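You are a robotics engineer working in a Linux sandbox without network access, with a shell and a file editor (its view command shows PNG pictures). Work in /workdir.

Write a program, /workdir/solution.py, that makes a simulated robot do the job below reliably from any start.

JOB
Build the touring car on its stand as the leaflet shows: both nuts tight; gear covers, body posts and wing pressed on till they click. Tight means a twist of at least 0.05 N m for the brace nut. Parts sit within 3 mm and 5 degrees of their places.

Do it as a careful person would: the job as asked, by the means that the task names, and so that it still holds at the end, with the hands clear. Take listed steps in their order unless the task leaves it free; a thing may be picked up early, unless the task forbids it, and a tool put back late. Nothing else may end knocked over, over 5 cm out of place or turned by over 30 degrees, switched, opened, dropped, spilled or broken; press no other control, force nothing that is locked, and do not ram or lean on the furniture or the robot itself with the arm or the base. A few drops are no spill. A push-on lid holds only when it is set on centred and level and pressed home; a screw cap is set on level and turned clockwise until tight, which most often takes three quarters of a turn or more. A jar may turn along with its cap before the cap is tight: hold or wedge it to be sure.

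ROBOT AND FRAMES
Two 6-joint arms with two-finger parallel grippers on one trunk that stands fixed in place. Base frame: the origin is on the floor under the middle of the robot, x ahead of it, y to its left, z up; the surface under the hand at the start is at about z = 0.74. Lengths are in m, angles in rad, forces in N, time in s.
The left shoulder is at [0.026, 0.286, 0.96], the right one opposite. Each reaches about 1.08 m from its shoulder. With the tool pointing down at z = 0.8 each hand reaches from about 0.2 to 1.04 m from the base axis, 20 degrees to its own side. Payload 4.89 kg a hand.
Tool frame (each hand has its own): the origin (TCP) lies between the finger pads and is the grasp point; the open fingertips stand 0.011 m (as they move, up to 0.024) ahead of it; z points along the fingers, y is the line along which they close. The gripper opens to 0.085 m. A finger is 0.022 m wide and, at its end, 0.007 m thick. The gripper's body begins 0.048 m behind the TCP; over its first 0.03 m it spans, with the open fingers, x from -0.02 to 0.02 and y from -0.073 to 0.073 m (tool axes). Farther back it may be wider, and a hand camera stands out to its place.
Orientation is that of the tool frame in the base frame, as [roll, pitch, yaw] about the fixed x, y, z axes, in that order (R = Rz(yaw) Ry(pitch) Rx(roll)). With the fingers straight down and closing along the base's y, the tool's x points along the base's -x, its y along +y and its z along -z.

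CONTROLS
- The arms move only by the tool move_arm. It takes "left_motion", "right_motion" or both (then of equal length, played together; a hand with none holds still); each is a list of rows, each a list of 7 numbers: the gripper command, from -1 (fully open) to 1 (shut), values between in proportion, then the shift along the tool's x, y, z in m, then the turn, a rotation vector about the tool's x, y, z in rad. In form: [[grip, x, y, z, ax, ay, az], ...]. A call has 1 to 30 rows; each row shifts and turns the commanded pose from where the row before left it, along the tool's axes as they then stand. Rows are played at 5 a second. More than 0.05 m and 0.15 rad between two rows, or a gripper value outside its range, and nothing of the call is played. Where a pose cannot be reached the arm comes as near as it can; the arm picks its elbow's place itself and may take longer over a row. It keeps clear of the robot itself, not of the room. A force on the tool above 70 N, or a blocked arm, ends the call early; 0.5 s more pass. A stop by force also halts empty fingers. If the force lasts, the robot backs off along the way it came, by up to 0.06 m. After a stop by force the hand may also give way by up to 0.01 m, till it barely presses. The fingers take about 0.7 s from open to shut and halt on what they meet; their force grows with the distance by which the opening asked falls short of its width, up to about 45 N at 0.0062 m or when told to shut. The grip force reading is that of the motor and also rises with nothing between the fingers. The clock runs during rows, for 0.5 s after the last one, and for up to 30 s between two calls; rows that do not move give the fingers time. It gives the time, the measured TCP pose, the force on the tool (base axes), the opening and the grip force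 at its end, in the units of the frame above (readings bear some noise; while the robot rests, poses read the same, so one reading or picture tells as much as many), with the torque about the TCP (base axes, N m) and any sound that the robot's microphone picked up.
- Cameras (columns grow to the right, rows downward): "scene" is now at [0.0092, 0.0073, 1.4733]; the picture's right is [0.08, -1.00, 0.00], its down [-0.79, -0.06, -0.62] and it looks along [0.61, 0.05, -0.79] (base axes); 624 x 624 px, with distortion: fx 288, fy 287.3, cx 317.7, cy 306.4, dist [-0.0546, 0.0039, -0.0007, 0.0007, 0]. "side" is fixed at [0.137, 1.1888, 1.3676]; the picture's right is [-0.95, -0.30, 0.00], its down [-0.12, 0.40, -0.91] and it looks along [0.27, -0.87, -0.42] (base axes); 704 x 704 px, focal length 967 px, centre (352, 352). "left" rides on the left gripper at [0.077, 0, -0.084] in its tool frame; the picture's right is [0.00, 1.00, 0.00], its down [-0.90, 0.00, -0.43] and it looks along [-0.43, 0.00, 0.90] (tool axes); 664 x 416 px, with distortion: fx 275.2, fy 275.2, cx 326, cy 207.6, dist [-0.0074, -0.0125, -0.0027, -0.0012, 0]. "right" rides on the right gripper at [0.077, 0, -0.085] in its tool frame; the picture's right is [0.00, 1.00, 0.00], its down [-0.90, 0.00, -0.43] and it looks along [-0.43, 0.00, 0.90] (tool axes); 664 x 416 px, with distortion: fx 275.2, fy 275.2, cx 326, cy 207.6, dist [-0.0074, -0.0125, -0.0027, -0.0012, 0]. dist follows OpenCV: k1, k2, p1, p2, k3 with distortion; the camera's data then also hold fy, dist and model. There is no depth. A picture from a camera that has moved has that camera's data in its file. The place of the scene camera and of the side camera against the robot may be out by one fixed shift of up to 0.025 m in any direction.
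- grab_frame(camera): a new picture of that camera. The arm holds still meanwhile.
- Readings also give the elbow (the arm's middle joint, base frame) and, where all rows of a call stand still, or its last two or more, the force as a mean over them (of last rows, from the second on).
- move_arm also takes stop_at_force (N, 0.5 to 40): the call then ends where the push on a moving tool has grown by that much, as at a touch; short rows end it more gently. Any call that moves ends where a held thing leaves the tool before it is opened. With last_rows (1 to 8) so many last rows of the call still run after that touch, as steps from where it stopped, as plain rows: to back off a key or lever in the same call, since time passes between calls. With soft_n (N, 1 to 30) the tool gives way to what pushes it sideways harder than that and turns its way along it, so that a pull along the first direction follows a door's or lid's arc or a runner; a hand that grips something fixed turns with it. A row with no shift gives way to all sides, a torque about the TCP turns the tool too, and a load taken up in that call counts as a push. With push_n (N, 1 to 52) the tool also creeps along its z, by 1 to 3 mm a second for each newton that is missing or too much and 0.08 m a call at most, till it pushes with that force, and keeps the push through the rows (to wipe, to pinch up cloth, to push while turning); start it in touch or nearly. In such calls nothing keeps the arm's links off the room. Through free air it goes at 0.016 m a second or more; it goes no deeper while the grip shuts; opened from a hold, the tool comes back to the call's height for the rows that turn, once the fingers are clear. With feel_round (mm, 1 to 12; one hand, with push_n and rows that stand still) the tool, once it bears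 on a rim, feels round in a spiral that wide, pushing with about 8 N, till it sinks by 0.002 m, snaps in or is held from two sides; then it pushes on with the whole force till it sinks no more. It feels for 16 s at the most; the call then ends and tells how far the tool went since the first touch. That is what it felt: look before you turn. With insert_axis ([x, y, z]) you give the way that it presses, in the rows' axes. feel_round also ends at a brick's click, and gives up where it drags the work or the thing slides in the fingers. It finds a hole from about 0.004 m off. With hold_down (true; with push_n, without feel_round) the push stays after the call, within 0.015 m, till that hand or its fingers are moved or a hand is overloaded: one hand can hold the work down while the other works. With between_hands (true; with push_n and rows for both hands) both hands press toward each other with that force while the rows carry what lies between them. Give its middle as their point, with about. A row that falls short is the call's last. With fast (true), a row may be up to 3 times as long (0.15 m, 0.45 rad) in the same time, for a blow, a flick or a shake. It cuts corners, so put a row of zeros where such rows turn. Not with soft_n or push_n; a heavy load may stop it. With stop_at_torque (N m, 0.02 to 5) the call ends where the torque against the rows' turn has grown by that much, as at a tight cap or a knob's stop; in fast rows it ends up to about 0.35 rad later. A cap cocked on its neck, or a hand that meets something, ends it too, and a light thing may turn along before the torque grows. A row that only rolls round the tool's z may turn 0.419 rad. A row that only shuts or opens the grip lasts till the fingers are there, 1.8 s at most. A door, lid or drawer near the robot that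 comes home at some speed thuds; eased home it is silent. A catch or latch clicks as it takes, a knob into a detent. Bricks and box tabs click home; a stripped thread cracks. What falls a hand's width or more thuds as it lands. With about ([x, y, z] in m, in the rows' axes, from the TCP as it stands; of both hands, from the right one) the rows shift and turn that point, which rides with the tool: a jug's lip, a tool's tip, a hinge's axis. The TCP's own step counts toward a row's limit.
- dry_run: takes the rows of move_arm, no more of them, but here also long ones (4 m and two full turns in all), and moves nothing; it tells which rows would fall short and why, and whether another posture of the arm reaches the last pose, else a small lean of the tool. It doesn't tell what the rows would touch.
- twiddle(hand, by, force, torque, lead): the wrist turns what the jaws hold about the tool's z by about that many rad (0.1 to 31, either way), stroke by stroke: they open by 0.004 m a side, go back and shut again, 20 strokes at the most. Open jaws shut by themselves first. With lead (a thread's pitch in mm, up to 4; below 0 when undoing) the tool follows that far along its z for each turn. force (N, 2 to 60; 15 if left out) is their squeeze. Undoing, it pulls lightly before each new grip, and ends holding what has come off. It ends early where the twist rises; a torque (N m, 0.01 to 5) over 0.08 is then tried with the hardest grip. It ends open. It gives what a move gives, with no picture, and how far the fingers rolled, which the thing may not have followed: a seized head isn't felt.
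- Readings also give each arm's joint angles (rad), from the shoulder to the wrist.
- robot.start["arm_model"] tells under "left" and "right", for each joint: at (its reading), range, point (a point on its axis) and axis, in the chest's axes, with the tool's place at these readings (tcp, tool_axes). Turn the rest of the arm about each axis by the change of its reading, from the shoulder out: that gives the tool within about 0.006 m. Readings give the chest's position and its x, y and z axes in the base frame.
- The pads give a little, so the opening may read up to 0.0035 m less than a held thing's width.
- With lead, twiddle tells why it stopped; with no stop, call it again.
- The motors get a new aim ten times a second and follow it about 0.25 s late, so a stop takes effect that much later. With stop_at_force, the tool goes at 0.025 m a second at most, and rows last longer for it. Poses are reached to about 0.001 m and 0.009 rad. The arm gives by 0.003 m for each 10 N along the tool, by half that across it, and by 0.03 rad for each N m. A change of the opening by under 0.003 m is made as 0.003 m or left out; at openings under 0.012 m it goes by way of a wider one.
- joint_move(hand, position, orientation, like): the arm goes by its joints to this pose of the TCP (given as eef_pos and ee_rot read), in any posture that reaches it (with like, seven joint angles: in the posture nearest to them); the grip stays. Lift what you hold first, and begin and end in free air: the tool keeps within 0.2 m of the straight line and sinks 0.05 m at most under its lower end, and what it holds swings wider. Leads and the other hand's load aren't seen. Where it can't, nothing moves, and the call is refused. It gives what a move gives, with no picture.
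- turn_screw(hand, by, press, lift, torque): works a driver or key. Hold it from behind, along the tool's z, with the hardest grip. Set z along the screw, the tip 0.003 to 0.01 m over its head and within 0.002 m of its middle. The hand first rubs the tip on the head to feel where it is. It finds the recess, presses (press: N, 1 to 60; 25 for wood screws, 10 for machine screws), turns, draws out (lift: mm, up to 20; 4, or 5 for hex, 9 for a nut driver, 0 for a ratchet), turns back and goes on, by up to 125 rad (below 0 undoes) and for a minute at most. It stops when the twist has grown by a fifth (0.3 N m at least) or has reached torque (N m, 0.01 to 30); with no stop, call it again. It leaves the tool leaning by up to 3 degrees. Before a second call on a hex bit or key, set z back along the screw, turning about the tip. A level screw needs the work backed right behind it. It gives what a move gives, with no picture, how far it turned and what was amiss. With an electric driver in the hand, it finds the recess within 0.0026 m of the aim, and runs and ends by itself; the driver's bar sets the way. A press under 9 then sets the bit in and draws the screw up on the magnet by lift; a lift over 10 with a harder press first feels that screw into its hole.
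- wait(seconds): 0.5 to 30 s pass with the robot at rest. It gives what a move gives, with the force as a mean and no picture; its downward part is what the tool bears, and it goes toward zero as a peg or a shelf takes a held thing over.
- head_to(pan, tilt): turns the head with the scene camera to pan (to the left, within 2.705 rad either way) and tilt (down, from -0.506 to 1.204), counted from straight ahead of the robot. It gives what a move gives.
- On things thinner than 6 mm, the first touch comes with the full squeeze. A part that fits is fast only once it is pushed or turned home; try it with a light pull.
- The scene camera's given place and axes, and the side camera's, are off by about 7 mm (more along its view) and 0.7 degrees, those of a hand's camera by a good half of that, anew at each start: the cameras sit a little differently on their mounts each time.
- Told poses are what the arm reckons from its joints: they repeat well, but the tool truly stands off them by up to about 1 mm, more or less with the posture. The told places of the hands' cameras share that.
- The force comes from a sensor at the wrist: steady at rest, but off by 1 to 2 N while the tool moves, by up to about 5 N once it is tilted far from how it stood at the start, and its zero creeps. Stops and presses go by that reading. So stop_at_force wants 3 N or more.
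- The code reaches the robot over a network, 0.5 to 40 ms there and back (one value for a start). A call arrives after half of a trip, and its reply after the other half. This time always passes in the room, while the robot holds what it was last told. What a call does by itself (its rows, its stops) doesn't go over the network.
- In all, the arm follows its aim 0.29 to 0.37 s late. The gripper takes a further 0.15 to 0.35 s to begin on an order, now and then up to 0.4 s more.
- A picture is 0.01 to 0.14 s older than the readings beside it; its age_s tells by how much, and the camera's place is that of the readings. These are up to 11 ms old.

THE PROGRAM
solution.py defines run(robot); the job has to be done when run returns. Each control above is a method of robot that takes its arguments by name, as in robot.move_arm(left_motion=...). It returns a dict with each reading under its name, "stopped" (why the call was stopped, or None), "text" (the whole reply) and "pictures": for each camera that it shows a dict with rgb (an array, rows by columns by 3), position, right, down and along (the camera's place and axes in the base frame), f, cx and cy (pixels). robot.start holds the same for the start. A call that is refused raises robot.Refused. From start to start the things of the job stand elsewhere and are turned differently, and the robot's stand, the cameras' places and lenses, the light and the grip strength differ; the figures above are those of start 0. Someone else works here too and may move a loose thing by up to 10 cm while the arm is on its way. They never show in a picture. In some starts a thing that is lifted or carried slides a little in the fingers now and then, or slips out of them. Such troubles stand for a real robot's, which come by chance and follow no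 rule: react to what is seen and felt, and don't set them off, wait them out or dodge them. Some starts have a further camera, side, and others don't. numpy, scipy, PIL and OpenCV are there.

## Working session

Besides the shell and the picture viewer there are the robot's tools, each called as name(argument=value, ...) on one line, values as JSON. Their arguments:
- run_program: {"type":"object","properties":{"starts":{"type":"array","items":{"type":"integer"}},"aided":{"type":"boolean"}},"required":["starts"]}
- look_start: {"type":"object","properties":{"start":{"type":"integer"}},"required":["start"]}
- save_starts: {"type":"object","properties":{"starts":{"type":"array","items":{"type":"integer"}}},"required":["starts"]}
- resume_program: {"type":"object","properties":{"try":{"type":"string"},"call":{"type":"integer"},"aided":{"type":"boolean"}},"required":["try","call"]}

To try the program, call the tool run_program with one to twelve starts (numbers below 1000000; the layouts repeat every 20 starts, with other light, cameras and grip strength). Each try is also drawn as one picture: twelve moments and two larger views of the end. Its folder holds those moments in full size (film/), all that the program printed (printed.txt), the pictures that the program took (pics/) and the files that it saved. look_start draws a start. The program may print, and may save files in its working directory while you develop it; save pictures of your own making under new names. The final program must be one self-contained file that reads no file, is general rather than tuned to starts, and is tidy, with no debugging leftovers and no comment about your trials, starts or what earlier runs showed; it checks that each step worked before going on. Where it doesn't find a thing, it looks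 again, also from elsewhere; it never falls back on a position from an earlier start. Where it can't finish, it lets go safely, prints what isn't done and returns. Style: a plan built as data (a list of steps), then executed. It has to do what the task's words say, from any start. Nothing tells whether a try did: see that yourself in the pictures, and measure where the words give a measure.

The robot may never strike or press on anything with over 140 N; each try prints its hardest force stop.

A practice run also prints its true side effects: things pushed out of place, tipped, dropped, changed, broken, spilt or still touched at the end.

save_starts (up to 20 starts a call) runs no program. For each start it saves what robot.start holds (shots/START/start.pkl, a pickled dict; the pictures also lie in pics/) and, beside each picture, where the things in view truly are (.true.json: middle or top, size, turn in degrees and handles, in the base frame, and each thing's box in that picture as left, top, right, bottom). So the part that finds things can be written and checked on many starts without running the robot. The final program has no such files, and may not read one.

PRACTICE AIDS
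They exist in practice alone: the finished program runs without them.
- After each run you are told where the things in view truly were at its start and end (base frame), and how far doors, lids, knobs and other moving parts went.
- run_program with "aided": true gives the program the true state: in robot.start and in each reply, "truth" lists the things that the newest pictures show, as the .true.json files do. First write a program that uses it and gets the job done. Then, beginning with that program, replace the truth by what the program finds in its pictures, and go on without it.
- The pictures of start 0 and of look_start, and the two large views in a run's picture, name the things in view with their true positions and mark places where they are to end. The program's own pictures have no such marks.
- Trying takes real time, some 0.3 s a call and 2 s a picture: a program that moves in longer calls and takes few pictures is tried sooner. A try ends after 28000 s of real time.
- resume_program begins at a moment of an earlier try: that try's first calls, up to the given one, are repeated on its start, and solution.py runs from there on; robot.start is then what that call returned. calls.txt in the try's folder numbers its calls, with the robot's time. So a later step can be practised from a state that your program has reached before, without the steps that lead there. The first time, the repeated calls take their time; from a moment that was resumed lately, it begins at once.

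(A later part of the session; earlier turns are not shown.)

```bash
cd /workdir && cat src/e_find.py
```

```text
# ---------------------------------------------------------------------------
# Finding parts by their colours
# ---------------------------------------------------------------------------

RING = np.ones((7, 7), np.uint8)
LIKELY, SURE = 0.46, 0.55


def covered(view, things, height):
    """The pixels taken by the fingers and by those solids of the things that stand higher than the height."""
    canvas = np.zeros(view.clear.shape, np.uint8)
    for shape, pose in things:
        corners = moved(pose, shape.corners)
        local = moved(inverse(view.pose), corners)
        pixels = view.project(local)
        for span in shape.spans:
            if corners[span, 2].max() > height and local[span, 2].min() > 5:
                fill(canvas, pixels[span], 1)
    return (cv2.dilate(canvas, np.ones((5, 5), np.uint8)) > 0) | ~view.clear


class Likeness:
    """Scores poses of a shape near a place by painting it into views: the overlap of its colours with those
    seen (0 to 1), where the key colour counts most. Channel 0 of the maps holds any of its colours, channel 1
    the key colour and the last two the others."""

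    def __init__(self, shape, key, views, things, place, grain=1.1):
        self.shape = shape
        colours = [key] + sorted({s.colour for s in shape.solids} - {key})
        self.paints = [(255, *(255 * (c == s.colour) for c in colours)) for s in shape.solids]
        self.views = []
        for view in views:
            maps = np.dstack([view.colour(c) for c in (colours * 4)[:4]])[..., [3, 0, 1, 2]].copy()
            maps[..., 0] = maps.max(axis=2) * ~covered(view, things, -math.inf)
            maps[covered(view, things, place[2])] = (0, 90, 90, 90)
            detail = view.focal[0] / np.linalg.norm(view.pose[:3, 3] - place)
            scale = min(1, 1 / (detail * grain))
            maps = cv2.resize(maps, None, fx=scale, fy=scale, interpolation=cv2.INTER_AREA)
            self.views.append((view, inverse(view.pose), maps, scale, (detail * scale) ** -2))

    def __call__(self, pose, count=None):
        matched, total = np.zeros(2), np.full(2, 1e-9)
        for view, to_camera, maps, scale, weight in self.views[:count]:
            local = to_camera @ pose
            pixels = (view.project(moved(local, self.shape.corners)) + 0.5) * scale - 0.5
            left, top, width, height = cv2.boundingRect(pixels.astype(np.float32)) + np.array([-3, -3, 6, 6])
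            if max(width, height) > 1000:
                return 0
            pixels = ((pixels - (left, top)) * 16).astype(np.int32)
            canvas = np.zeros((height, width, 4), np.uint8)
            for k in np.argsort(-np.square(moved(local, self.shape.centres)).sum(axis=1)):
                cv2.fillConvexPoly(canvas, cv2.convexHull(pixels[self.shape.spans[k]]), self.paints[k], cv2.LINE_8, 4)
            area = np.array(cv2.sumElems(canvas)[:2])
            seen = maps[max(0, top):max(0, top + height), max(0, left):max(0, left + width)]
            canvas = canvas[max(0, -top):, max(0, -left):][:seen.shape[0], :seen.shape[1]]
            sums, inside, spilt = np.zeros(4), 0, 0
            if seen.size:
                sums, inside = np.array(cv2.sumElems(seen & canvas)), cv2.sumElems(canvas)[:2]
                spilt = cv2.sumElems(seen & seen[..., :1] & cv2.dilate(canvas, RING) & ~canvas)[:2]
            matched += weight * ([sums[1:].sum(), sums[1]] + 0.35 * (area - inside))
            total += weight * (area + spilt)
        return (matched / total).mean()

    def slide(self, pose, eye, rises):
        """The best of the poses that lie higher by these rises on the ray to the eye."""
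        ray = eye - moved(pose, self.shape.middle)
        return max((shifted(pose, rise * ray / ray[2]) for rise in rises), key=self)

    def climb(self, pose, steps, freedoms, axes=None):
        """The best pose nearby, as (score, pose). Freedoms 0 to 2 are shifts along the axes (level ones unless
        given) and 3 to 5 turns about them."""
        if axes is None:
            long = pose[:3, np.argmax((self.shape.high - self.shape.low) * np.hypot(pose[0, :3], pose[1, :3]))]
            axes = turn(Z, math.atan2(long[1], long[0]))
        frame = pose_of(moved(pose, self.shape.middle), axes)
        riding = inverse(frame) @ pose
        squares = np.square(np.ptp(moved(riding, self.shape.corners), axis=0))
        moves = np.diag(1 / np.r_[1, 1, 1, np.sqrt(squares.sum() - squares) / 3 + 4])
        best = self(pose)
        for step in steps:
            for _ in range(6):
                before = best
                for freedom in freedoms:
                    for _ in range(2):
                        trial = nudged(frame, step * moves[freedom])
                        if (score := self(trial @ riding)) > best:
                            frame, best = trial, score
                            break
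                        moves[freedom] *= -1
                if best < before + 0.004:
                    break
        return best, frame @ riding


def blobs(kind, view, things, height):
    """Places at that height where the view shows a patch of the part's key colour, of about its size."""
    mask = (view.colour(kind.key) > 110) & ~covered(view, things, height - 5)
    mask = cv2.morphologyEx(mask.astype(np.uint8), cv2.MORPH_OPEN, np.ones((3, 3), np.uint8))
    _, _, stats, centres = cv2.connectedComponentsWithStats(mask)
    found = []
    for count, centre in zip(stats[1:, cv2.CC_STAT_AREA], centres[1:]):
        if count > 12:
            place = view.ground_point(centre, height)
            ray = moved(inverse(view.pose), place)
            share = count * ray[2] ** 3 / np.linalg.norm(ray) / view.focal.prod() / kind.key_area
            if 0.15 < share < 3.5:
                found.append((abs(math.log(share)), place, view, centre))
    return found


def best_views(views, place, things, count):
    """Up to so many views that show the place well, from different sides."""
    rays = {}
    for view in views:
        eye = view.pose[:3, 3]
        around = place + 9 * np.vstack([np.eye(3), -np.eye(3)[:2]])
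        seen = view.shows(view.pixels(around))
        for shape, pose in things:
            seen &= ~shape.hides(moved(inverse(pose), eye), moved(inverse(pose), around), slack=12)
        if seen.sum() > 1:
            rays[view] = (place - eye, seen.mean())
    chosen = []

    def worth(view):
        ray, seen = rays[view]
        novel = min([angle_between(ray, rays[other][0]) for other in chosen] + [0.5])
        return seen ** 2 * (0.2 + novel) / np.linalg.norm(ray) ** 2

    while len(chosen) < min(count, len(rays)):
        chosen.append(max((view for view in rays if view not in chosen), key=worth))
    return chosen


def resting_guesses(kind, view, pixel, level):
    """All the ways in which the part can lie at that level with its key colour at the pixel."""
    guesses = []
    for up in kind.ups:
        x, y, _ = view.ground_point(pixel, level + (kind.key_point - kind.shape.corners).dot(up).max())
        round_top = kind.spin is not None and abs(kind.spin @ up) > 0.99
        yaws = np.arange(0, 1 if round_top else 180 if kind.twin and abs(up[2]) > 0.99 else 360, 15) * DEG
        guesses += [kind.resting(up, yaw, [x, y, level]) for yaw in yaws]
    return guesses


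def hole_evidence(shape, pose, views):
    """Whether the views show a dark spot wherever a small hole of the shape faces them (-1 to 1)."""
    evidence, ring = [], np.array([(math.cos(k), math.sin(k), 0) for k in range(6)])
    for view, (centre, normal, diameter) in itertools.product(views, shape.marks):
        eye, centre = moved(inverse(pose), view.pose[:3, 3]), np.array([centre], float)
        if diameter < 9 and unit(eye - centre[0]) @ normal > 0.25 and not shape.hides(eye, centre)[0]:
            pixels = view.pixels(moved(pose, centre + np.vstack([0.2 * ring, 0.85 * ring]) @ swing(Z, normal).T * diameter))
            if view.shows(pixels).all():
                column, row = np.rint(pixels).astype(int).T
                inner, outer = np.log(view.rgb[row, column] + 10.0).mean(axis=1).reshape(2, -1)
                evidence.append(2 * ramp(np.sort(outer)[1] - inner.min(), 0.35, 0.4) - 1)
    return sum(evidence) / max(len(evidence), len(views))


def recognise(kind, views, bench, things, guesses, eye, rises=range(-12, 17, 4)):
    """The guess that matches best once it is refined, as (score, pose); the guesses look right from the eye but
    may be off in height. The part is taken to lie in one of its resting ways, upright above all, unless
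    another pose matches clearly better."""
    likeness = Likeness(kind.shape, kind.key, views, things, moved(guesses[0], kind.shape.middle))
    ranked = sorted(((likeness(pose, 2), pose) for pose in guesses), key=lambda pair: -pair[0])
    lifted, first = max(((likeness.slide(pose, eye, rises), pose) for _, pose in ranked[:6]), key=lambda pair: likeness(pair[0]))
    if abs((way := lifted[:3, 3] - first[:3, 3])[2]) > 5:
        ranked += [(likeness(pose, 2), pose) for pose in (shifted(guess, way) for guess in guesses)]
        ranked.sort(key=lambda pair: -pair[0])
    starts = []
    for score, pose in ranked:
        kin = [other for other in starts if kind.apart(pose[2, :3], other[2, :3]) < 5 * DEG]
        if (score > max(0.15, (0.7 if kin else 0.55) * ranked[0][0]) and len(kin) < 2 + 2 * (len(starts) < 6)
                and all(misfit(kind, pose, other)[1] > 40 * DEG or abs(pose[2, 3] - other[2, 3]) > 5 for other in kin)):
            starts.append(pose)
    flat = sorted((likeness.climb(pose, (3, 1.5), (0, 1, 5)) for pose in starts), key=lambda pair: -pair[0])
    flat = [pose for rank, (score, pose) in enumerate(flat) if score > max(0.25, flat[0][0] - 0.16)
            and (rank < 3 or all(kind.apart(pose[2, :3], other[2, :3]) > 5 * DEG for _, other in flat[:rank]))]
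    chosen = flat[:2] + [pose for pose in flat[2:] if pose[2, 2] > 0.99][:1]
    raised = [likeness.climb(likeness.slide(pose, eye, (0, -3, 3, -6, 6)), (1.5,), (2, 0, 1, 5))[1] for pose in chosen]
    tilted = [likeness.climb(pose, (3, 1.5), (3, 4, 2, 0, 1, 5))[1] for pose in raised]
    swept = []
    if flat and kind.shape.radius < 20:
        centred = [shifted(pose, (moved(flat[0], kind.key_point) - moved(pose, kind.key_point)) * [1, 1, 0]) for pose in guesses]
        swept = sweep(kind.shape, centred, grid((2.1, 0.7), (2.1, 0.7), (2, 1)), views, things, 4)
    fits = [fit(kind.shape, pose, views, (3, 3, 3, tilt, tilt, 0.15), things)
            for poses, tilt in ((flat + raised + swept, 1e-4), (raised + tilted, 0.15)) for pose in poses]
    results, edges = [(0, guesses[0])], max([len(agreement) for _, agreement in fits], default=1)
    for pose, agreement in fits:
        up, support = pose[2, :3], gap(kind.shape, pose, [(ROOM, bench.mat)] + things, 4, enough=-5)
        score = 0.5 * (likeness(pose) + 0.3 + (agreement - 0.3).sum() / edges) - 0.02 * max(0, abs(support) - 1.5)
        score += 0.025 + 0.02 * any(kind.apart(up, rest) < 0.3 * DEG for rest in kind.ups) + (0.05 if kind.plain else 0.012) * (up[2] - 1)
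        results.append((score + 0.04 * hole_evidence(kind.shape, pose, views), pose))
    return max(results, key=lambda pair: pair[0])


def alike(kind, pose, other):
    """The pose, turned within the part's symmetry to come nearest to the other."""
    options = [pose, pose @ pose_of(rot=turn(Z, math.pi))][:1 + kind.twin]
    if kind.spin is not None:
        options = [pose_of(p[:3, 3], swing(other[:3, :3] @ kind.spin, p[:3, :3] @ kind.spin) @ other[:3, :3]) for p in options]
    return max(options, key=lambda p: np.sum(p[:3, :3] * other[:3, :3]))


def misfit(kind, pose, other):
    """How far apart two poses of a part are: the distance of its middles and the angle."""
    pose = alike(kind, pose, other)
    return (np.linalg.norm(moved(pose, kind.shape.middle) - moved(other, kind.shape.middle)),
            np.linalg.norm(rotvec(inverse(other) @ pose)))


def search(kind, views, bench, things, count=1, raised=0, expected=None):
    """The likeliest poses of a part among the things as (score, pose), best first. raised is how far over
    the mat it is thought to lie; an expected pose is tried first."""
    height = bench.mat[2, 3] + raised + kind.key_point[2] - kind.shape.low[2]
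    seeds = [seed for view in views for seed in blobs(kind, view, things, height) if bench.holds(seed[1])]
    tried, results = [], []
    if expected is not None:
        key, lowest = moved(expected, kind.key_point), moved(expected, kind.shape.corners)[:, 2].min()
        level = lowest if lowest > bench.level(key) + 12 else bench.level(key)
        guesses = [expected] + resting_guesses(kind, views[0], views[0].pixels(key[None])[0], level)
        results.append(recognise(kind, views, bench, things, guesses, views[0].pose[:3, 3]))
    for _, place, view, pixel in sorted(seeds, key=lambda s: s[0] + np.linalg.norm(s[1] - s[2].pose[:3, 3]) / 150):
        if len(tried) > count + 7 or sum(score > SURE for score, _ in results) >= count:
            break
        explained = any(score > LIKELY and kind.shape.nearest(moved(inverse(pose), place[None]), 12) < 12
                        for score, pose in results)
        if not explained and all(np.linalg.norm(place - other) > 12 for other in tried):
            tried.append(place)
            if chosen := best_views(views, place, things, 3):
                guesses = resting_guesses(kind, view, pixel, bench.level(place) + raised)
                results.append(recognise(kind, chosen, bench, things, guesses, view.pose[:3, 3]))
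    distinct = []
    for score, pose in sorted(results, key=lambda pair: -pair[0]):
        if all(misfit(kind, pose, other)[0] > 10 for _, other in distinct):
            distinct.append((score, pose))
    return distinct


# ---------------------------------------------------------------------------
# The chassis, and the true places of the cameras
# ---------------------------------------------------------------------------

def spot_chassis(view, height):
    """The rough pose of the chassis, whose red studs stand out, and how well its edges agree (0 to 1)."""
    mask = (view.colour('red') > 110) & view.clear
    _, _, stats, centres = cv2.connectedComponentsWithStats(mask.astype(np.uint8))
    largest = np.argsort(-stats[1:, cv2.CC_STAT_AREA])[:14] + 1
    places = [view.ground_point(centres[k], height + 36) for k in largest]
    if not places:
        return None, 0
    likeness = Likeness(CHASSIS, 'red', [view], [], places[0], grain=3)
    guesses = [pose_of(place - 36 * Z, turn(Z, yaw * DEG)) @ pose_of((-x, -y, 0))
               for place in places for yaw in range(-160, -19, 10) for x, y in ((-32, -35), (60, -35))]
    guesses = [pose for pose in guesses if view.shows(view.pixels(moved(pose, CHASSIS.centres))).mean() > 0.6]
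    climbs = [likeness.climb(pose, (8, 4, 2), (0, 1, 5))[1] for pose in sorted(guesses, key=likeness)[-8:]]
    fits = [fit(CHASSIS, pose, [view], (5, 5, 1, 0.002, 0.002, 0.05), reaches=(6, 4, 3, 2, 1.5)) for pose in climbs]
    return max(((pose, agreement.mean()) for pose, agreement in fits), key=lambda pair: pair[1], default=(None, 0))


def calibrate(hand, views, car):
    """Corrects the place of the hand's camera so that its views agree about the chassis.
    Gives the chassis' pose and how far the views still disagree (1 is usual)."""
    def errors(steps):
        mount, pose = nudged(hand.told_mount, steps[:6]), nudged(car, steps[6:])
        apart = [offset(local, inverse(view.tool @ mount) @ pose) / np.repeat((0.4, 0.002), 3) for view, local in zip(views, seen)]
        return np.concatenate(apart + [steps / np.repeat((5, 0.01, 15, 0.03), 3)])

    steps = np.zeros(12)
    for reaches in ((8, 6, 4, 3, 2), (5, 3, 2, 1.5), (3, 2, 1.5, 1.5)):
        pose, seen = nudged(car, steps[6:]), []
        for view in views:
            starts = [pose]
            if not steps.any():
                likeness = Likeness(CHASSIS, 'red', [view], [], pose[:3, 3] + 30 * Z)
                starts.append(likeness.climb(pose, (6, 3, 1.5), (0, 1, 2, 5))[1])
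            fits = [fit(CHASSIS, start, [view], (5, 5, 5, 0.02, 0.02, 0.02), reaches=reaches) for start in starts]
            seen.append(inverse(view.pose) @ max(fits, key=lambda pair: pair[1].mean())[0])
        result = least_squares(errors, steps, loss='soft_l1', x_scale=np.repeat((1, 0.005, 1, 0.005), 3))
        steps, hand.mount = result.x, nudged(hand.told_mount, result.x[:6])
    return nudged(car, steps[6:]), math.sqrt(np.mean(result.fun[:-12] ** 2))


def mat_colour(views, mat):
    """The colour of the mat in these views, which all other colours are judged against."""
    spots = moved(mat, grid((340, 8), (160, 8), (0, 1)) - 76 * Y)
    samples = []
    for view in views:
        pixels = view.pixels(spots)
        column, row = np.rint(pixels[view.shows(pixels)]).astype(int).T
        samples.append(view.rgb[row, column])
    samples = np.vstack(samples).astype(np.float32)
    bright = samples[samples[:, 1] > np.percentile(samples[:, 1], 40)]
    return np.median(bright / bright[:, 1:2], axis=0) * np.float32(np.percentile(bright[:, 1], 30))
```

```bash
cd /workdir && cat src/f_grasp.py src/g_scout.py
```

```text
# ---------------------------------------------------------------------------
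# Choosing how to take a part and where to bring it
# ---------------------------------------------------------------------------

# Where the pads can bear on each part: the axis they close along and the box between them.
PINCHES = dict(
    battery=[(1, (-36, 36), (-15, 15), (2, 19)), (0, (-36, 36), (-15, 15), (2, 19)), (2, (-36, 36), (-15, 15), (0, 19))],
    brace=[(1, (-18, 18), (-4, 4), (4, 12)), (1, (-50, 50), (-7, 7), (0, 4))],
    nut=[(1, (-1, 1), (-8, 8), (3, 13)), (2, (-3, 3), (-3, 3), (0, 13))],
    control=[(1, (-15, 15), (-13, 13), (0, 18)), (0, (-15, 15), (-13, 13), (0, 20)), (2, (-15, 15), (-13, 13), (0, 20))],
    servo=[(1, (-7.5, 7.5), (-16, 16), (0, 27)), (0, (-7.5, 7.5), (-16, 16), (0, 27))],
    receiver=[(1, (-10, 10), (-13, 13), (2, 16)), (0, (-10, 10), (-13, 13), (2, 16)), (2, (-10, 10), (-13, 13), (0, 16))],
    motor=[(0, (-22, 32), (-5, 5), (-6, 6)), (1, (-22, 22), (-14, 14), (-1, 1))],
    axle=[(0, (-3, 3), ys, (-1, 1)) for ys in ((-58, -17), (17, 58))],
    shaft=[(1, (-70, 50), (-3, 3), (-1, 1))],
    cover=[(1, (-26, 26), (-20, 20), (0, 12.5)), (0, (-26, 26), (-20, 20), (0, 12.5))],
    deck=[(1, (-20, 20), (-5, 5), (3, 13)), (1, (-60, 60), (-11, 11), (0, 3))],
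    post=[(1, (-1, 1), (-6.5, 6.5), (0, 19)), (2, (-2, 2), (-2, 2), (0, 32))],
    wing=[(0, (-9, 21), (-46, 46), (22, 31)), (1, (-5.6, 7), (-9.3, 9.3), (0, 19))],
    bumper=[(0, (-14, 11), (-32, 32), (0, 16)), (2, (-10, 11), (-30, 30), (0, 16))],
)
HALF_TURN = pose_of(rot=turn(Z, math.pi))
APPROACH = 26  # how far from a part the hand takes its last look
STEEPEST = 56 * DEG  # the tool's greatest lean


@dataclass(eq=False)
class Grasp:
    """A pose of the tool in a part's frame, the width between the pads, and a cost for its weaknesses."""
    tool: np.ndarray
    width: float
    cost: float


@dataclass(eq=False)
class Move:
    """How a hand is to take a part that lies at the pose, and where it is to leave it: at the target, which is
    a resting place in the base frame if aside, else a seat in the car's frame."""
    hand: Hand
    pose: np.ndarray
    grasp: Grasp
    opening: float
    pull: np.ndarray
    target: np.ndarray
    release: float
    aside: bool


@functools.cache
def grasps_at(kind, pinch, along):
    """The grasps of one pinch in which the fingers point along the given direction of the part."""
    axis, *spans = pinch
    close, width = np.eye(3)[axis], np.ptp(spans[axis])
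    frame = np.c_[cross(close, along), close, along]
    grid = [[np.mean(span)] if k == axis else np.linspace(*span, round(np.ptp(span) / 1.5) + 1) for k, span in enumerate(spans)]
    (us, middles, vs), mass = (np.array(list(itertools.product(*grid))) @ frame).T, kind.mass_point @ frame
    start = np.clip(mass[0], us.min(), us.max()) if np.ptp(us) > 12 else us.mean()
    found = []
    for centre in start + np.array([0, -2, 2, -4, 4, -8, 8, -14, 14, -22, 22, -30, 30, -38, 38]):
        under = np.abs(us - centre) < 10
        for depth in (2.5, 3.5, 5, 6, 7, 9, 12, 16) if under.any() and np.ptp(us[under]) > min(5.5, np.ptp(us) - 0.1) else ():
            tip = vs[under].min() + depth
            held = under & (vs < tip - 0.9)
            u, v = us[held], vs[held]
            extent, bearing = math.hypot(u.max() - u.min(), v.max() - v.min()), u.mean()
            cost = (0.09 * max(0, 9 - depth) ** 2 + 0.02 * depth + 25 / (extent + 2)
                    + 0.05 * (bearing - centre) ** 2 + 0.08 * abs(bearing - mass[0]))
            found.append(Grasp(pose_of(frame @ [centre, middles[0], tip - tip_reach(width)], frame), width, cost))
    return found


def grasps(kind, up):
    """The grasps in which the tool doesn't lean too far while that direction of the part points up."""
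    found = []
    for pinch in PINCHES[kind.name]:
        for angle in range(0, 360, 15):
            along = turn(np.eye(3)[pinch[0]], angle * DEG) @ (X if pinch[0] == 2 else -Z)
            if along @ up < -math.cos(STEEPEST):
                found += grasps_at(kind, pinch, tuple(along))
    return found


@functools.cache
def encloses(kind, grasp):
    """Whether the fingers get round the part without touching it elsewhere."""
    return gap(gripper_shape(round(grasp.width + 2)), grasp.tool, [(kind.shape, np.eye(4))], 0.5) > 0.2


def equivalents(kind, pose):
    """The poses in which the part looks the same; one that is round about a level axis keeps its z up."""
    if kind.spin is None:
        return [pose, pose @ HALF_TURN][:1 + kind.twin]
    axis, top = pose[:3, :3] @ kind.spin, X if kind.spin[2] else Z
    up = unit(np.cross(np.cross(axis, Z + 0.03 * X * (abs(axis[2]) > 0.99)), axis))
    level = pose_of(pose[:3, 3], np.c_[axis, up, np.cross(axis, up)] @ np.c_[kind.spin, top, np.cross(kind.spin, top)].T)
    if kind.spin[2]:
        return [level @ pose_of(rot=turn(Z, angle * DEG)) for angle in range(0, 360, 30 if abs(axis[2]) > 0.7 else 180)]
    return [level, level @ HALF_TURN][:1 + kind.twin]


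def backed(tool):
    return tool @ pose_of(-APPROACH * Z)


def lean(tool):
    return math.acos(np.clip(-tool[2, 2], -1, 1))


def finger_room(tools, width, things, margins):
    """The best opening for the fingers at these tool poses and a cost for its tightness. The first of the things
    is the room, whose surfaces they may come nearer to."""
    def clearance(opening, others, least):
        for tool in tools:
            least = gap(gripper_shape(round(opening)), tool, others, least, enough=0.8) if least > 0.8 else least
        return least

    ground, play, opening = clearance(width, things[:1], 3), 0, width
    for margin in margins if ground > 0.8 and clearance(width, things[1:], 1) > 0.8 else ():
        if margin / 2 > play and width + margin <= OPEN and clearance(width + margin, things[:1], 1) > 0.8:
            clear = clearance(width + margin, things[1:], min(margin / 2, 4))
            play, opening = max((play, opening), (clear + 0.01 * margin, width + margin))
    return opening, 6 / play + 3 / ground - 2.45 if play > 0.9 else math.inf


def arm_room(hand, tools, bench, things):
    """Whether the arm reaches the tool poses, and higher up, with its wrist and camera clear."""
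    return (all(hand.reaches(tool, bench.mat[2, 3]) for tool in tools + [shifted(tools[-1], 50 * Z)])
            and all(gap(*shape, things, 7) > 6 for tool in tools for shape in hand.arm(tool)))


def way_out(kind, pose, things):
    """The level pull, mostly none, after which the part can be lifted freely."""
    def tightest(ways):
        return min(gap(kind.shape, shifted(pose, way), things, 2, enough=-3) for way in ways)

    rises, now = np.outer((3, 6, 12, 24), Z), tightest([Z])
    if tightest(rises) > min(now, 1.2) - 0.8:
        return np.zeros(3)
    for length in (4, 8, 12, 18, 26):
        pulls = [length * turn(Z, angle * DEG) @ X + Z for angle in range(0, 360, 30)]
        room, pull = max(((tightest(pull + rises), pull) for pull in pulls
                          if tightest([0.5 * pull, pull]) > min(now, 0.6) - 0.5), key=lambda pair: pair[0], default=(0, None))
        if room > 1.9:
            return pull
    return np.zeros(3)


def free_places(bench, kind, things):
    """Places on the mat between the two arms and away from the car, the roomiest first."""
    points = np.vstack([moved(at, shape.points[::3]) for shape, at in things[1:]])[:, :2]
    places = moved(bench.mat, [(x, y, 0) for x in range(-280, 281, 14) for y in range(-220, -69, 14)
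                               if y < -100 - kind.shape.radius * (abs(x) < 200)])
    room = np.minimum(KDTree(points).query(places[:, :2])[0], kind.shape.radius + 45)
    return places[np.argsort(0.08 * np.abs(places[:, 1]) - room)[:50]]


def restings(bench, things, places, hand, kind, grasp, up):
    """A way to lay the part down at one of the places with that side up, as (cost, pose, opening to let go).
    Where the fingers would meet the mat first, it is let go from a little higher."""
    fingers = moved(grasp.tool, gripper_shape(round(grasp.width)).corners)
    drop, release = max(0, (kind.shape.corners @ up).min() - (fingers @ up).min() + 1), min(OPEN, grasp.width + 10)
    for place, yaw in itertools.product(places, (0, 180, 90, 270, 45, 135, 225, 315)) if drop < 7 else ():
        target = kind.resting(up, heading(bench.car) + yaw * DEG, place + drop * Z)
        target = shifted(target, (place - moved(target, kind.shape.middle)) * [1, 1, 0])
        tools = [target @ grasp.tool, shifted(target @ grasp.tool, 20 * Z)]
        if (not bench.wariness(tools[0]) and arm_room(hand, tools, bench, things) and gap(kind.shape, target, things[1:], 8) > 7
                and gap(gripper_shape(round(release)), tools[0], things[1:], 5) > 4):
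            return [(1.5 * drop, target, release)]
    return []


class Planner:
    """Finds the cheapest moves for a loose part."""

    def __init__(self, bench, hands, part):
        self.bench, self.hands, self.kind = bench, hands, part.kind
        self.things = bench.obstacles(but=part)
        self.pull = way_out(part.kind, part.pose, bench.things(but=part))
        poses = equivalents(part.kind, part.pose)
        self.options = [(grasp.cost + 5 * lean(pose @ grasp.tool) ** 2, pose, grasp)
                        for pose in poses[:(len(poses) + 1) // 2] for grasp in grasps(part.kind, pose[2, :3])]

    def to_seat(self, seat, fussy):
        """The move that brings the part straight to its seat, if there is one; if fussy, only with a firm grasp."""
        steepest = 1 * DEG if seat.screwed else 16 * DEG if fussy else 46 * DEG
        options = [(cost + 9 * lean(grasp.tool) ** 2, pose, grasp, seat) for cost, pose, grasp in self.options
                   if lean(grasp.tool) < steepest and grasp.cost < (6 if fussy else 12)
                   and not (seat.screwed and abs(grasp.tool[0, 3]) > 0.1)]
        return self.cheapest(options, self.seatings, aside=False)

    def aside(self):
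        """The move to a free place within reach of both hands, where the part lies upright or else on its side."""
        places = free_places(self.bench, self.kind, self.things)
        for ups in ([Z], [X, -X, Y, -Y]):
            ups = [up for up in ups if any(self.kind.apart(up, rest) < 15 * DEG for rest in self.kind.ups)]
            options = [(cost + 5 * angle_between(-up, grasp.tool[:3, 2]) ** 2, pose, grasp, up)
                       for cost, pose, grasp in self.options for up in ups
                       if abs(up @ grasp.tool[:3, 1]) < 0.1 and up @ grasp.tool[:3, 2] < -math.cos(STEEPEST)]
            ends = lambda hand, grasp, up, _: restings(self.bench, self.things, places, hand, self.kind, grasp, up)
            if move := self.cheapest(options, ends, aside=True):
                return move
        return None

    def cheapest(self, options, ends, aside):
        best, bound = None, math.inf
        for cost, pose, grasp, end in sorted(options, key=lambda option: option[0]):
            if cost + 1 > bound:
                break
            tool = pose @ grasp.tool
            takers = [(hand, flip) for hand in self.hands for flip in (np.eye(4), HALF_TURN)
                      if hand.reaches(tool @ flip, self.bench.mat[2, 3])]
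            if not takers or not encloses(self.kind, grasp):
                continue
            way = [tool, backed(tool), shifted(tool, self.pull + 10 * Z)]
            opening, tightness = finger_room(way, grasp.width, self.things, (12, 7, 4))
            for hand, flip in takers:
                if cost + tightness < bound and arm_room(hand, [at @ flip for at in way], self.bench, self.things):
                    held = Grasp(grasp.tool @ flip, grasp.width, grasp.cost)
                    so_far = cost + tightness + hand.strain(tool @ flip) + self.bench.wariness(tool @ flip)
                    for more, target, release in ends(hand, held, end, bound - so_far):
                        if so_far + more < bound:
                            bound = so_far + more
                            best = Move(hand, pose, held, opening, self.pull, target, release, aside)
        return best

    def seatings(self, hand, grasp, seat, bound):
        """A way to seat the part with this grasp, as (cost, pose in the car's frame, opening to let go)."""
        found = []
        for target in seat.poses:
            tool = target @ grasp.tool
            if hand.reaches(self.bench.car @ tool, self.bench.mat[2, 3]):
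                eye = (tool @ hand.mount)[:3, 3]
                outlook = 0.015 * math.hypot(eye[0] - 0.7 * target[0, 3], eye[1]) + 0.02 * max(0, 70 - eye[2] + tool[2, 3])
                found.append((outlook + hand.strain(self.bench.car @ tool) + self.bench.wariness(self.bench.car @ tool), target))
        for cost, target in sorted(found, key=lambda pair: pair[0]):
            tools = [self.bench.car @ shifted(target, way) @ grasp.tool for way in [np.zeros(3), *seat.way]]
            if cost < bound:
                release, tightness = finger_room(tools, grasp.width, self.things, (8, 4))
                if cost + tightness < bound and arm_room(hand, tools, self.bench, self.things):
                    bound = cost + tightness
                    yield bound, target, release
# ---------------------------------------------------------------------------
# Getting about the bench and looking at it
# ---------------------------------------------------------------------------

MAT_HEIGHT = 748
LOOKOUTS = [(730, 0, 0), (680, 100, -25), (680, -100, 25), (800, 0, 20), (600, 0, -20)]  # x, y, bearing
CALIBRATION_VIEWS = [(0, -10, 40), (0, 40, 40), (-90, 38, 0), (-90, -5, 0), (90, -5, 0), (90, 38, 0)]  # bearing, slant, y
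SURVEY_SPOTS = [(30, 110), (-90, 110), (-210, 110), (-210, 320), (-90, 320), (30, 320)]  # from the chassis


def lowest(things):
    return min(moved(pose, shape.corners)[:, 2].min() for shape, pose in things)


def highest(things):
    return max(moved(pose, shape.corners)[:, 2].max() for shape, pose in things)


class Scout:
    """Moves the hands over the bench, one at a time, and keeps track of what lies there."""

    def __init__(self, robot):
        self.hands = [Hand(robot, side) for side in ('left', 'right')]
        self.bench = None

    def clearance(self, hand, poses, limit):
        things = self.bench.obstacles()
        return min(gap(shape, at, things, limit) for pose in poses for shape, at in hand.body(pose))

    def overhead(self, hand, pose):
        """The pose, drawn back by the freest way till hand and load are higher than everything on the mat."""
        rise = highest(self.bench.things()) + 12 - lowest(hand.body(pose))
        if rise < 2:
            return pose
        ways = [Z] if lean(pose) < 5 * DEG else [Z, (Z + pose[:3, 2] / pose[2, 2]) / 2, pose[:3, 2] / pose[2, 2]]
        if len(ways) > 1:
            rises = np.arange(6, rise, 12).tolist() + [rise]
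            ways.sort(key=lambda way: -self.clearance(hand, [shifted(pose, up * way) for up in rises], 3))
        return shifted(pose, rise * ways[0])

    def rise(self, hand):
        if (top := self.overhead(hand, hand.aim)) is not hand.aim:
            hand.follow(hand.line(hand.aim, top), tolerance=30)

    def cross_over(self, hand, goal):
        """Moves a raised hand to the goal, by a detour toward the robot if the room is in the way."""
        for back, up in sorted(itertools.product((0, 70, 140, 210), (0, 25, 50)), key=sum):
            turns = [hand.drawn_in(shifted(end, (-back, 0, up))) for end in (hand.aim, goal)]
            stops = [hand.aim, *turns, goal] if back + up else [hand.aim, goal]
            poses = [pose for a, b in itertools.pairwise(stops) for pose in hand.line(a, b)]
            if self.clearance(hand, poses[1:-1] or poses, 6) > min(5, self.clearance(hand, [hand.aim, goal], 6) - 0.5):
                return hand.follow(poses, tolerance=5)
        raise Trouble(f'the {hand.side} hand has no free way')

    def park(self, hand):
        if np.linalg.norm(hand.aim[:3, 3] - hand.home[:3, 3]) > 20:
            self.rise(hand)
            self.cross_over(hand, hand.home)

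    def travel(self, hand, goal, opening=None, alone=True):
        """Brings the hand up, across and down to the goal; if alone, the other hand gets out of the way first."""
        for other in self.hands if alone else ():
            if other is not hand:
                self.park(other)
        self.rise(hand)
        if opening is not None and abs(opening - hand.asked) > 1:
            hand.grip(opening)
        top = self.overhead(hand, goal)
        self.cross_over(hand, hand.drawn_in(top))
        if np.linalg.norm(hand.aim[:3, 3] - goal[:3, 3]) > 1 and hand.creep(goal, 8, still=1):
            raise Trouble(f'the {hand.side} hand met something on its way down', goal)

    def outlook(self, hand, target, bearing, slant, distance):
        """A pose for a view of the target that the arm reaches with room to spare, or None."""
        for pose in hand.leaned(hand.view_pose(target, bearing * DEG, slant * DEG, distance), target):
            if hand.reaches(pose, self.bench.mat[2, 3]):
                body = hand.arm(pose) + [(gripper_shape(round(OPEN)), pose)]
                free = all(gap(*shape, self.bench.obstacles(), 16) > 15 for shape in body)
                return pose if free and not self.bench.wariness(pose) else None
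        return None

    def look_from(self, hand, poses):
        views = []
        for pose in poses:
            if pose is not None:
                self.travel(hand, pose, OPEN)
                views.append(hand.look())
        return views

    def measure_up(self, hand):
        """Calibrates the hand's camera on the chassis; tells whether the chassis truly is there."""
        centre = self.bench.car[:3, 3]
        views = self.look_from(hand, [self.outlook(hand, centre + (0, hand.sign * y, 25), bearing, slant, 200)
                                      for bearing, slant, y in CALIBRATION_VIEWS])
        if len(views) < 3:
            return False
        hand.mat_colour = mat_colour(views, self.bench.mat)
        car, disagreement = calibrate(hand, views, self.bench.car)
        agreement = fit(CHASSIS, car, views, (1, 1, 1, 0.01, 0.01, 0.01))[1].mean()
        note('calibrated', hand.side, car[:3, 3], offset(hand.told_mount, hand.mount)[:3], disagreement, agreement)  #dbg
        keep('cal', views, [(CHASSIS, car)])  #dbg
        if disagreement > 2.5 or agreement < 0.3:
            return False
        self.bench, hand.calibrated = Bench(car), True
        return True

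    def find_chassis(self):
        left, right = self.hands
        right.go(right.home)
        for x, y, bearing in LOOKOUTS:
            pose = left.view_pose(np.array([x, y, MAT_HEIGHT]), bearing * DEG, 25 * DEG, 450)
            self.travel(left, pose) if self.bench else left.go(pose)
            view = left.look()
            left.mat_colour = mat_colour([view], pose_of((x, y, MAT_HEIGHT), turn(Z, -90 * DEG)))
            car, agreement = spot_chassis(view, MAT_HEIGHT)
            note('chassis', agreement, car is not None and car[:3, 3], car is not None and heading(car) / DEG)  #dbg
            if agreement > 0.34:
                self.bench = Bench(car)
                if all(self.measure_up(hand) for hand in self.hands):
                    return
        raise Trouble('the chassis is not to be found')

    def survey(self, bearing, slant):
        """Pictures of the whole bench."""
        views = []
        for hand in sorted(self.hands, key=lambda hand: hand.aim is hand.home or hand.sign * hand.aim[1, 3] > 550):
            targets = [self.bench.mat[:3, 3] + (x, hand.sign * y, 0) for x, y in SURVEY_SPOTS]
            views += self.look_from(hand, [self.outlook(hand, target, hand.sign * bearing, slant, 265) for target in targets])
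        return views

    def review(self, views, first=None, levels=(0,)):
        """Forgets loose parts that the views don't show where they were, and looks for all that are missing."""
        bench = self.bench
        for part in bench.parts:
            if part.pose is not None and not part.fitted:
                place, things = moved(part.pose, part.kind.shape.middle), bench.things(but=part)
                chosen = best_views(views, place, things, 2)
                if len(chosen) > 1 and Likeness(part.kind.shape, part.kind.key, chosen, things, place)(part.pose) < 0.2:
                    note('  forget', part.kind.name)  #dbg
                    part.pose, part.last_seen = None, place
        for raised, kind in itertools.product(levels, KINDS.values()):
            missing = sorted((p for p in bench.parts if p.kind is kind and p.pose is None), key=lambda p: p is not first)
            if missing and (not raised or first in missing):
                for part, (score, pose) in zip(missing, search(kind, views, bench, bench.things(), len(missing), raised)):
                    note('  found', kind.name, score, where(bench, kind, pose), raised)  #dbg
                    if score > LIKELY:
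                        part.pose = pose
        keep('review', views, bench.things())  #dbg

    def take_stock(self):
        """Finds the chassis, then the parts."""
        self.find_chassis()
        bench, views = self.bench, self.survey(0, 10)
        bench.mat = fit(FIXTURES, bench.mat, views, (2, 2, 0.5, 1e-4, 1e-4, 0.01), [(CHASSIS, bench.car)])[0]
        self.review(views)

    def hunt(self, part):
        """Finds a missing part: round the place where it was last, else anywhere on the bench."""
        if part.last_seen is not None:
            target = np.r_[part.last_seen[:2], self.bench.mat[2, 3]]
            hand = self.hands[int(target[1] < 0)]
            poses = [self.outlook(hand, target, *way, 270) for way in ((-70, 35), (0, 0), (70, 35), (0, 35))]
            self.review(self.look_from(hand, poses), part, (0, 24, 44, 62))
        for bearing, slant in ((0, 10), (60, 32), (-60, 32)):
            if part.pose is None:
                self.review(self.survey(bearing, slant), part, (0, 24, 44, 62))
        if part.pose is None:
            raise Lost(f'the {part.kind.name} is not to be found')

    def close_views(self, shape, pose, things, hand=None):
        """Two near pictures that show the shape well from different sides."""
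        target, points = moved(pose, shape.middle), moved(pose, shape.points[::len(shape.points) // 40 + 1])
        long = pose[:3, np.argmax(shape.high - shape.low)]
        hand, options = hand or self.hands[int(target[1] < 0)], []
        near = [(other, inverse(at)) for other, at in things
                if np.linalg.norm(moved(at, other.middle) - target) < other.radius + shape.radius + 100]
        for bearing, slant in itertools.product(range(-180, 180, 30), (-18, 10, 38)):
            if (tool := self.outlook(hand, target, bearing, slant, max(175, 1.5 * shape.radius))) is not None:
                eye = (tool @ hand.mount)[:3, 3]
                hidden = sum(other.hides(moved(to, eye), moved(to, points)) for other, to in near) > 0
                ray = unit(target - eye)
                worth = 1 - np.mean(hidden) - 0.25 * abs(long @ ray) * (shape.radius > 60)
                options.append((tool, worth, ray - 0.6 * long * (long @ ray), hand.posture(tool)[2]))
        now = hand.posture(hand.aim)[2]
        pair = max(itertools.permutations(options, 2), default=options, key=lambda two: (
            two[0][1] * two[1][1] * min(np.linalg.norm(two[0][2] - two[1][2]), 0.7)
            + 0.02 * two[0][1] - 0.012 * (abs(two[0][3] - now) + abs(two[1][3] - two[0][3]) + abs(two[1][3]))))
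        return self.look_from(hand, [option[0] for option in pair])

    def locate(self, part):
        """Measures the pose of a loose part from near by."""
        kind = part.kind
        for _ in range(4):
            if part.pose is None:
                self.hunt(part)
            things, expected = self.bench.things(but=part), part.pose
            views = self.close_views(kind.shape, expected, things)
            score, part.pose = search(kind, views, self.bench, things, expected=expected)[0] if views else (0, expected)
            note('  located', kind.name, score, where(self.bench, kind, part.pose), misfit(kind, part.pose, expected))  #dbg
            keep('locate ' + kind.name, views, [(kind.shape, part.pose), (kind.shape, expected)])  #dbg
            if score < LIKELY:
                part.pose, part.last_seen = None, expected[:3, 3]
            elif misfit(kind, part.pose, expected)[0] < 15:
                return
        raise Trouble(f'the {kind.name} is not to be made out')
```

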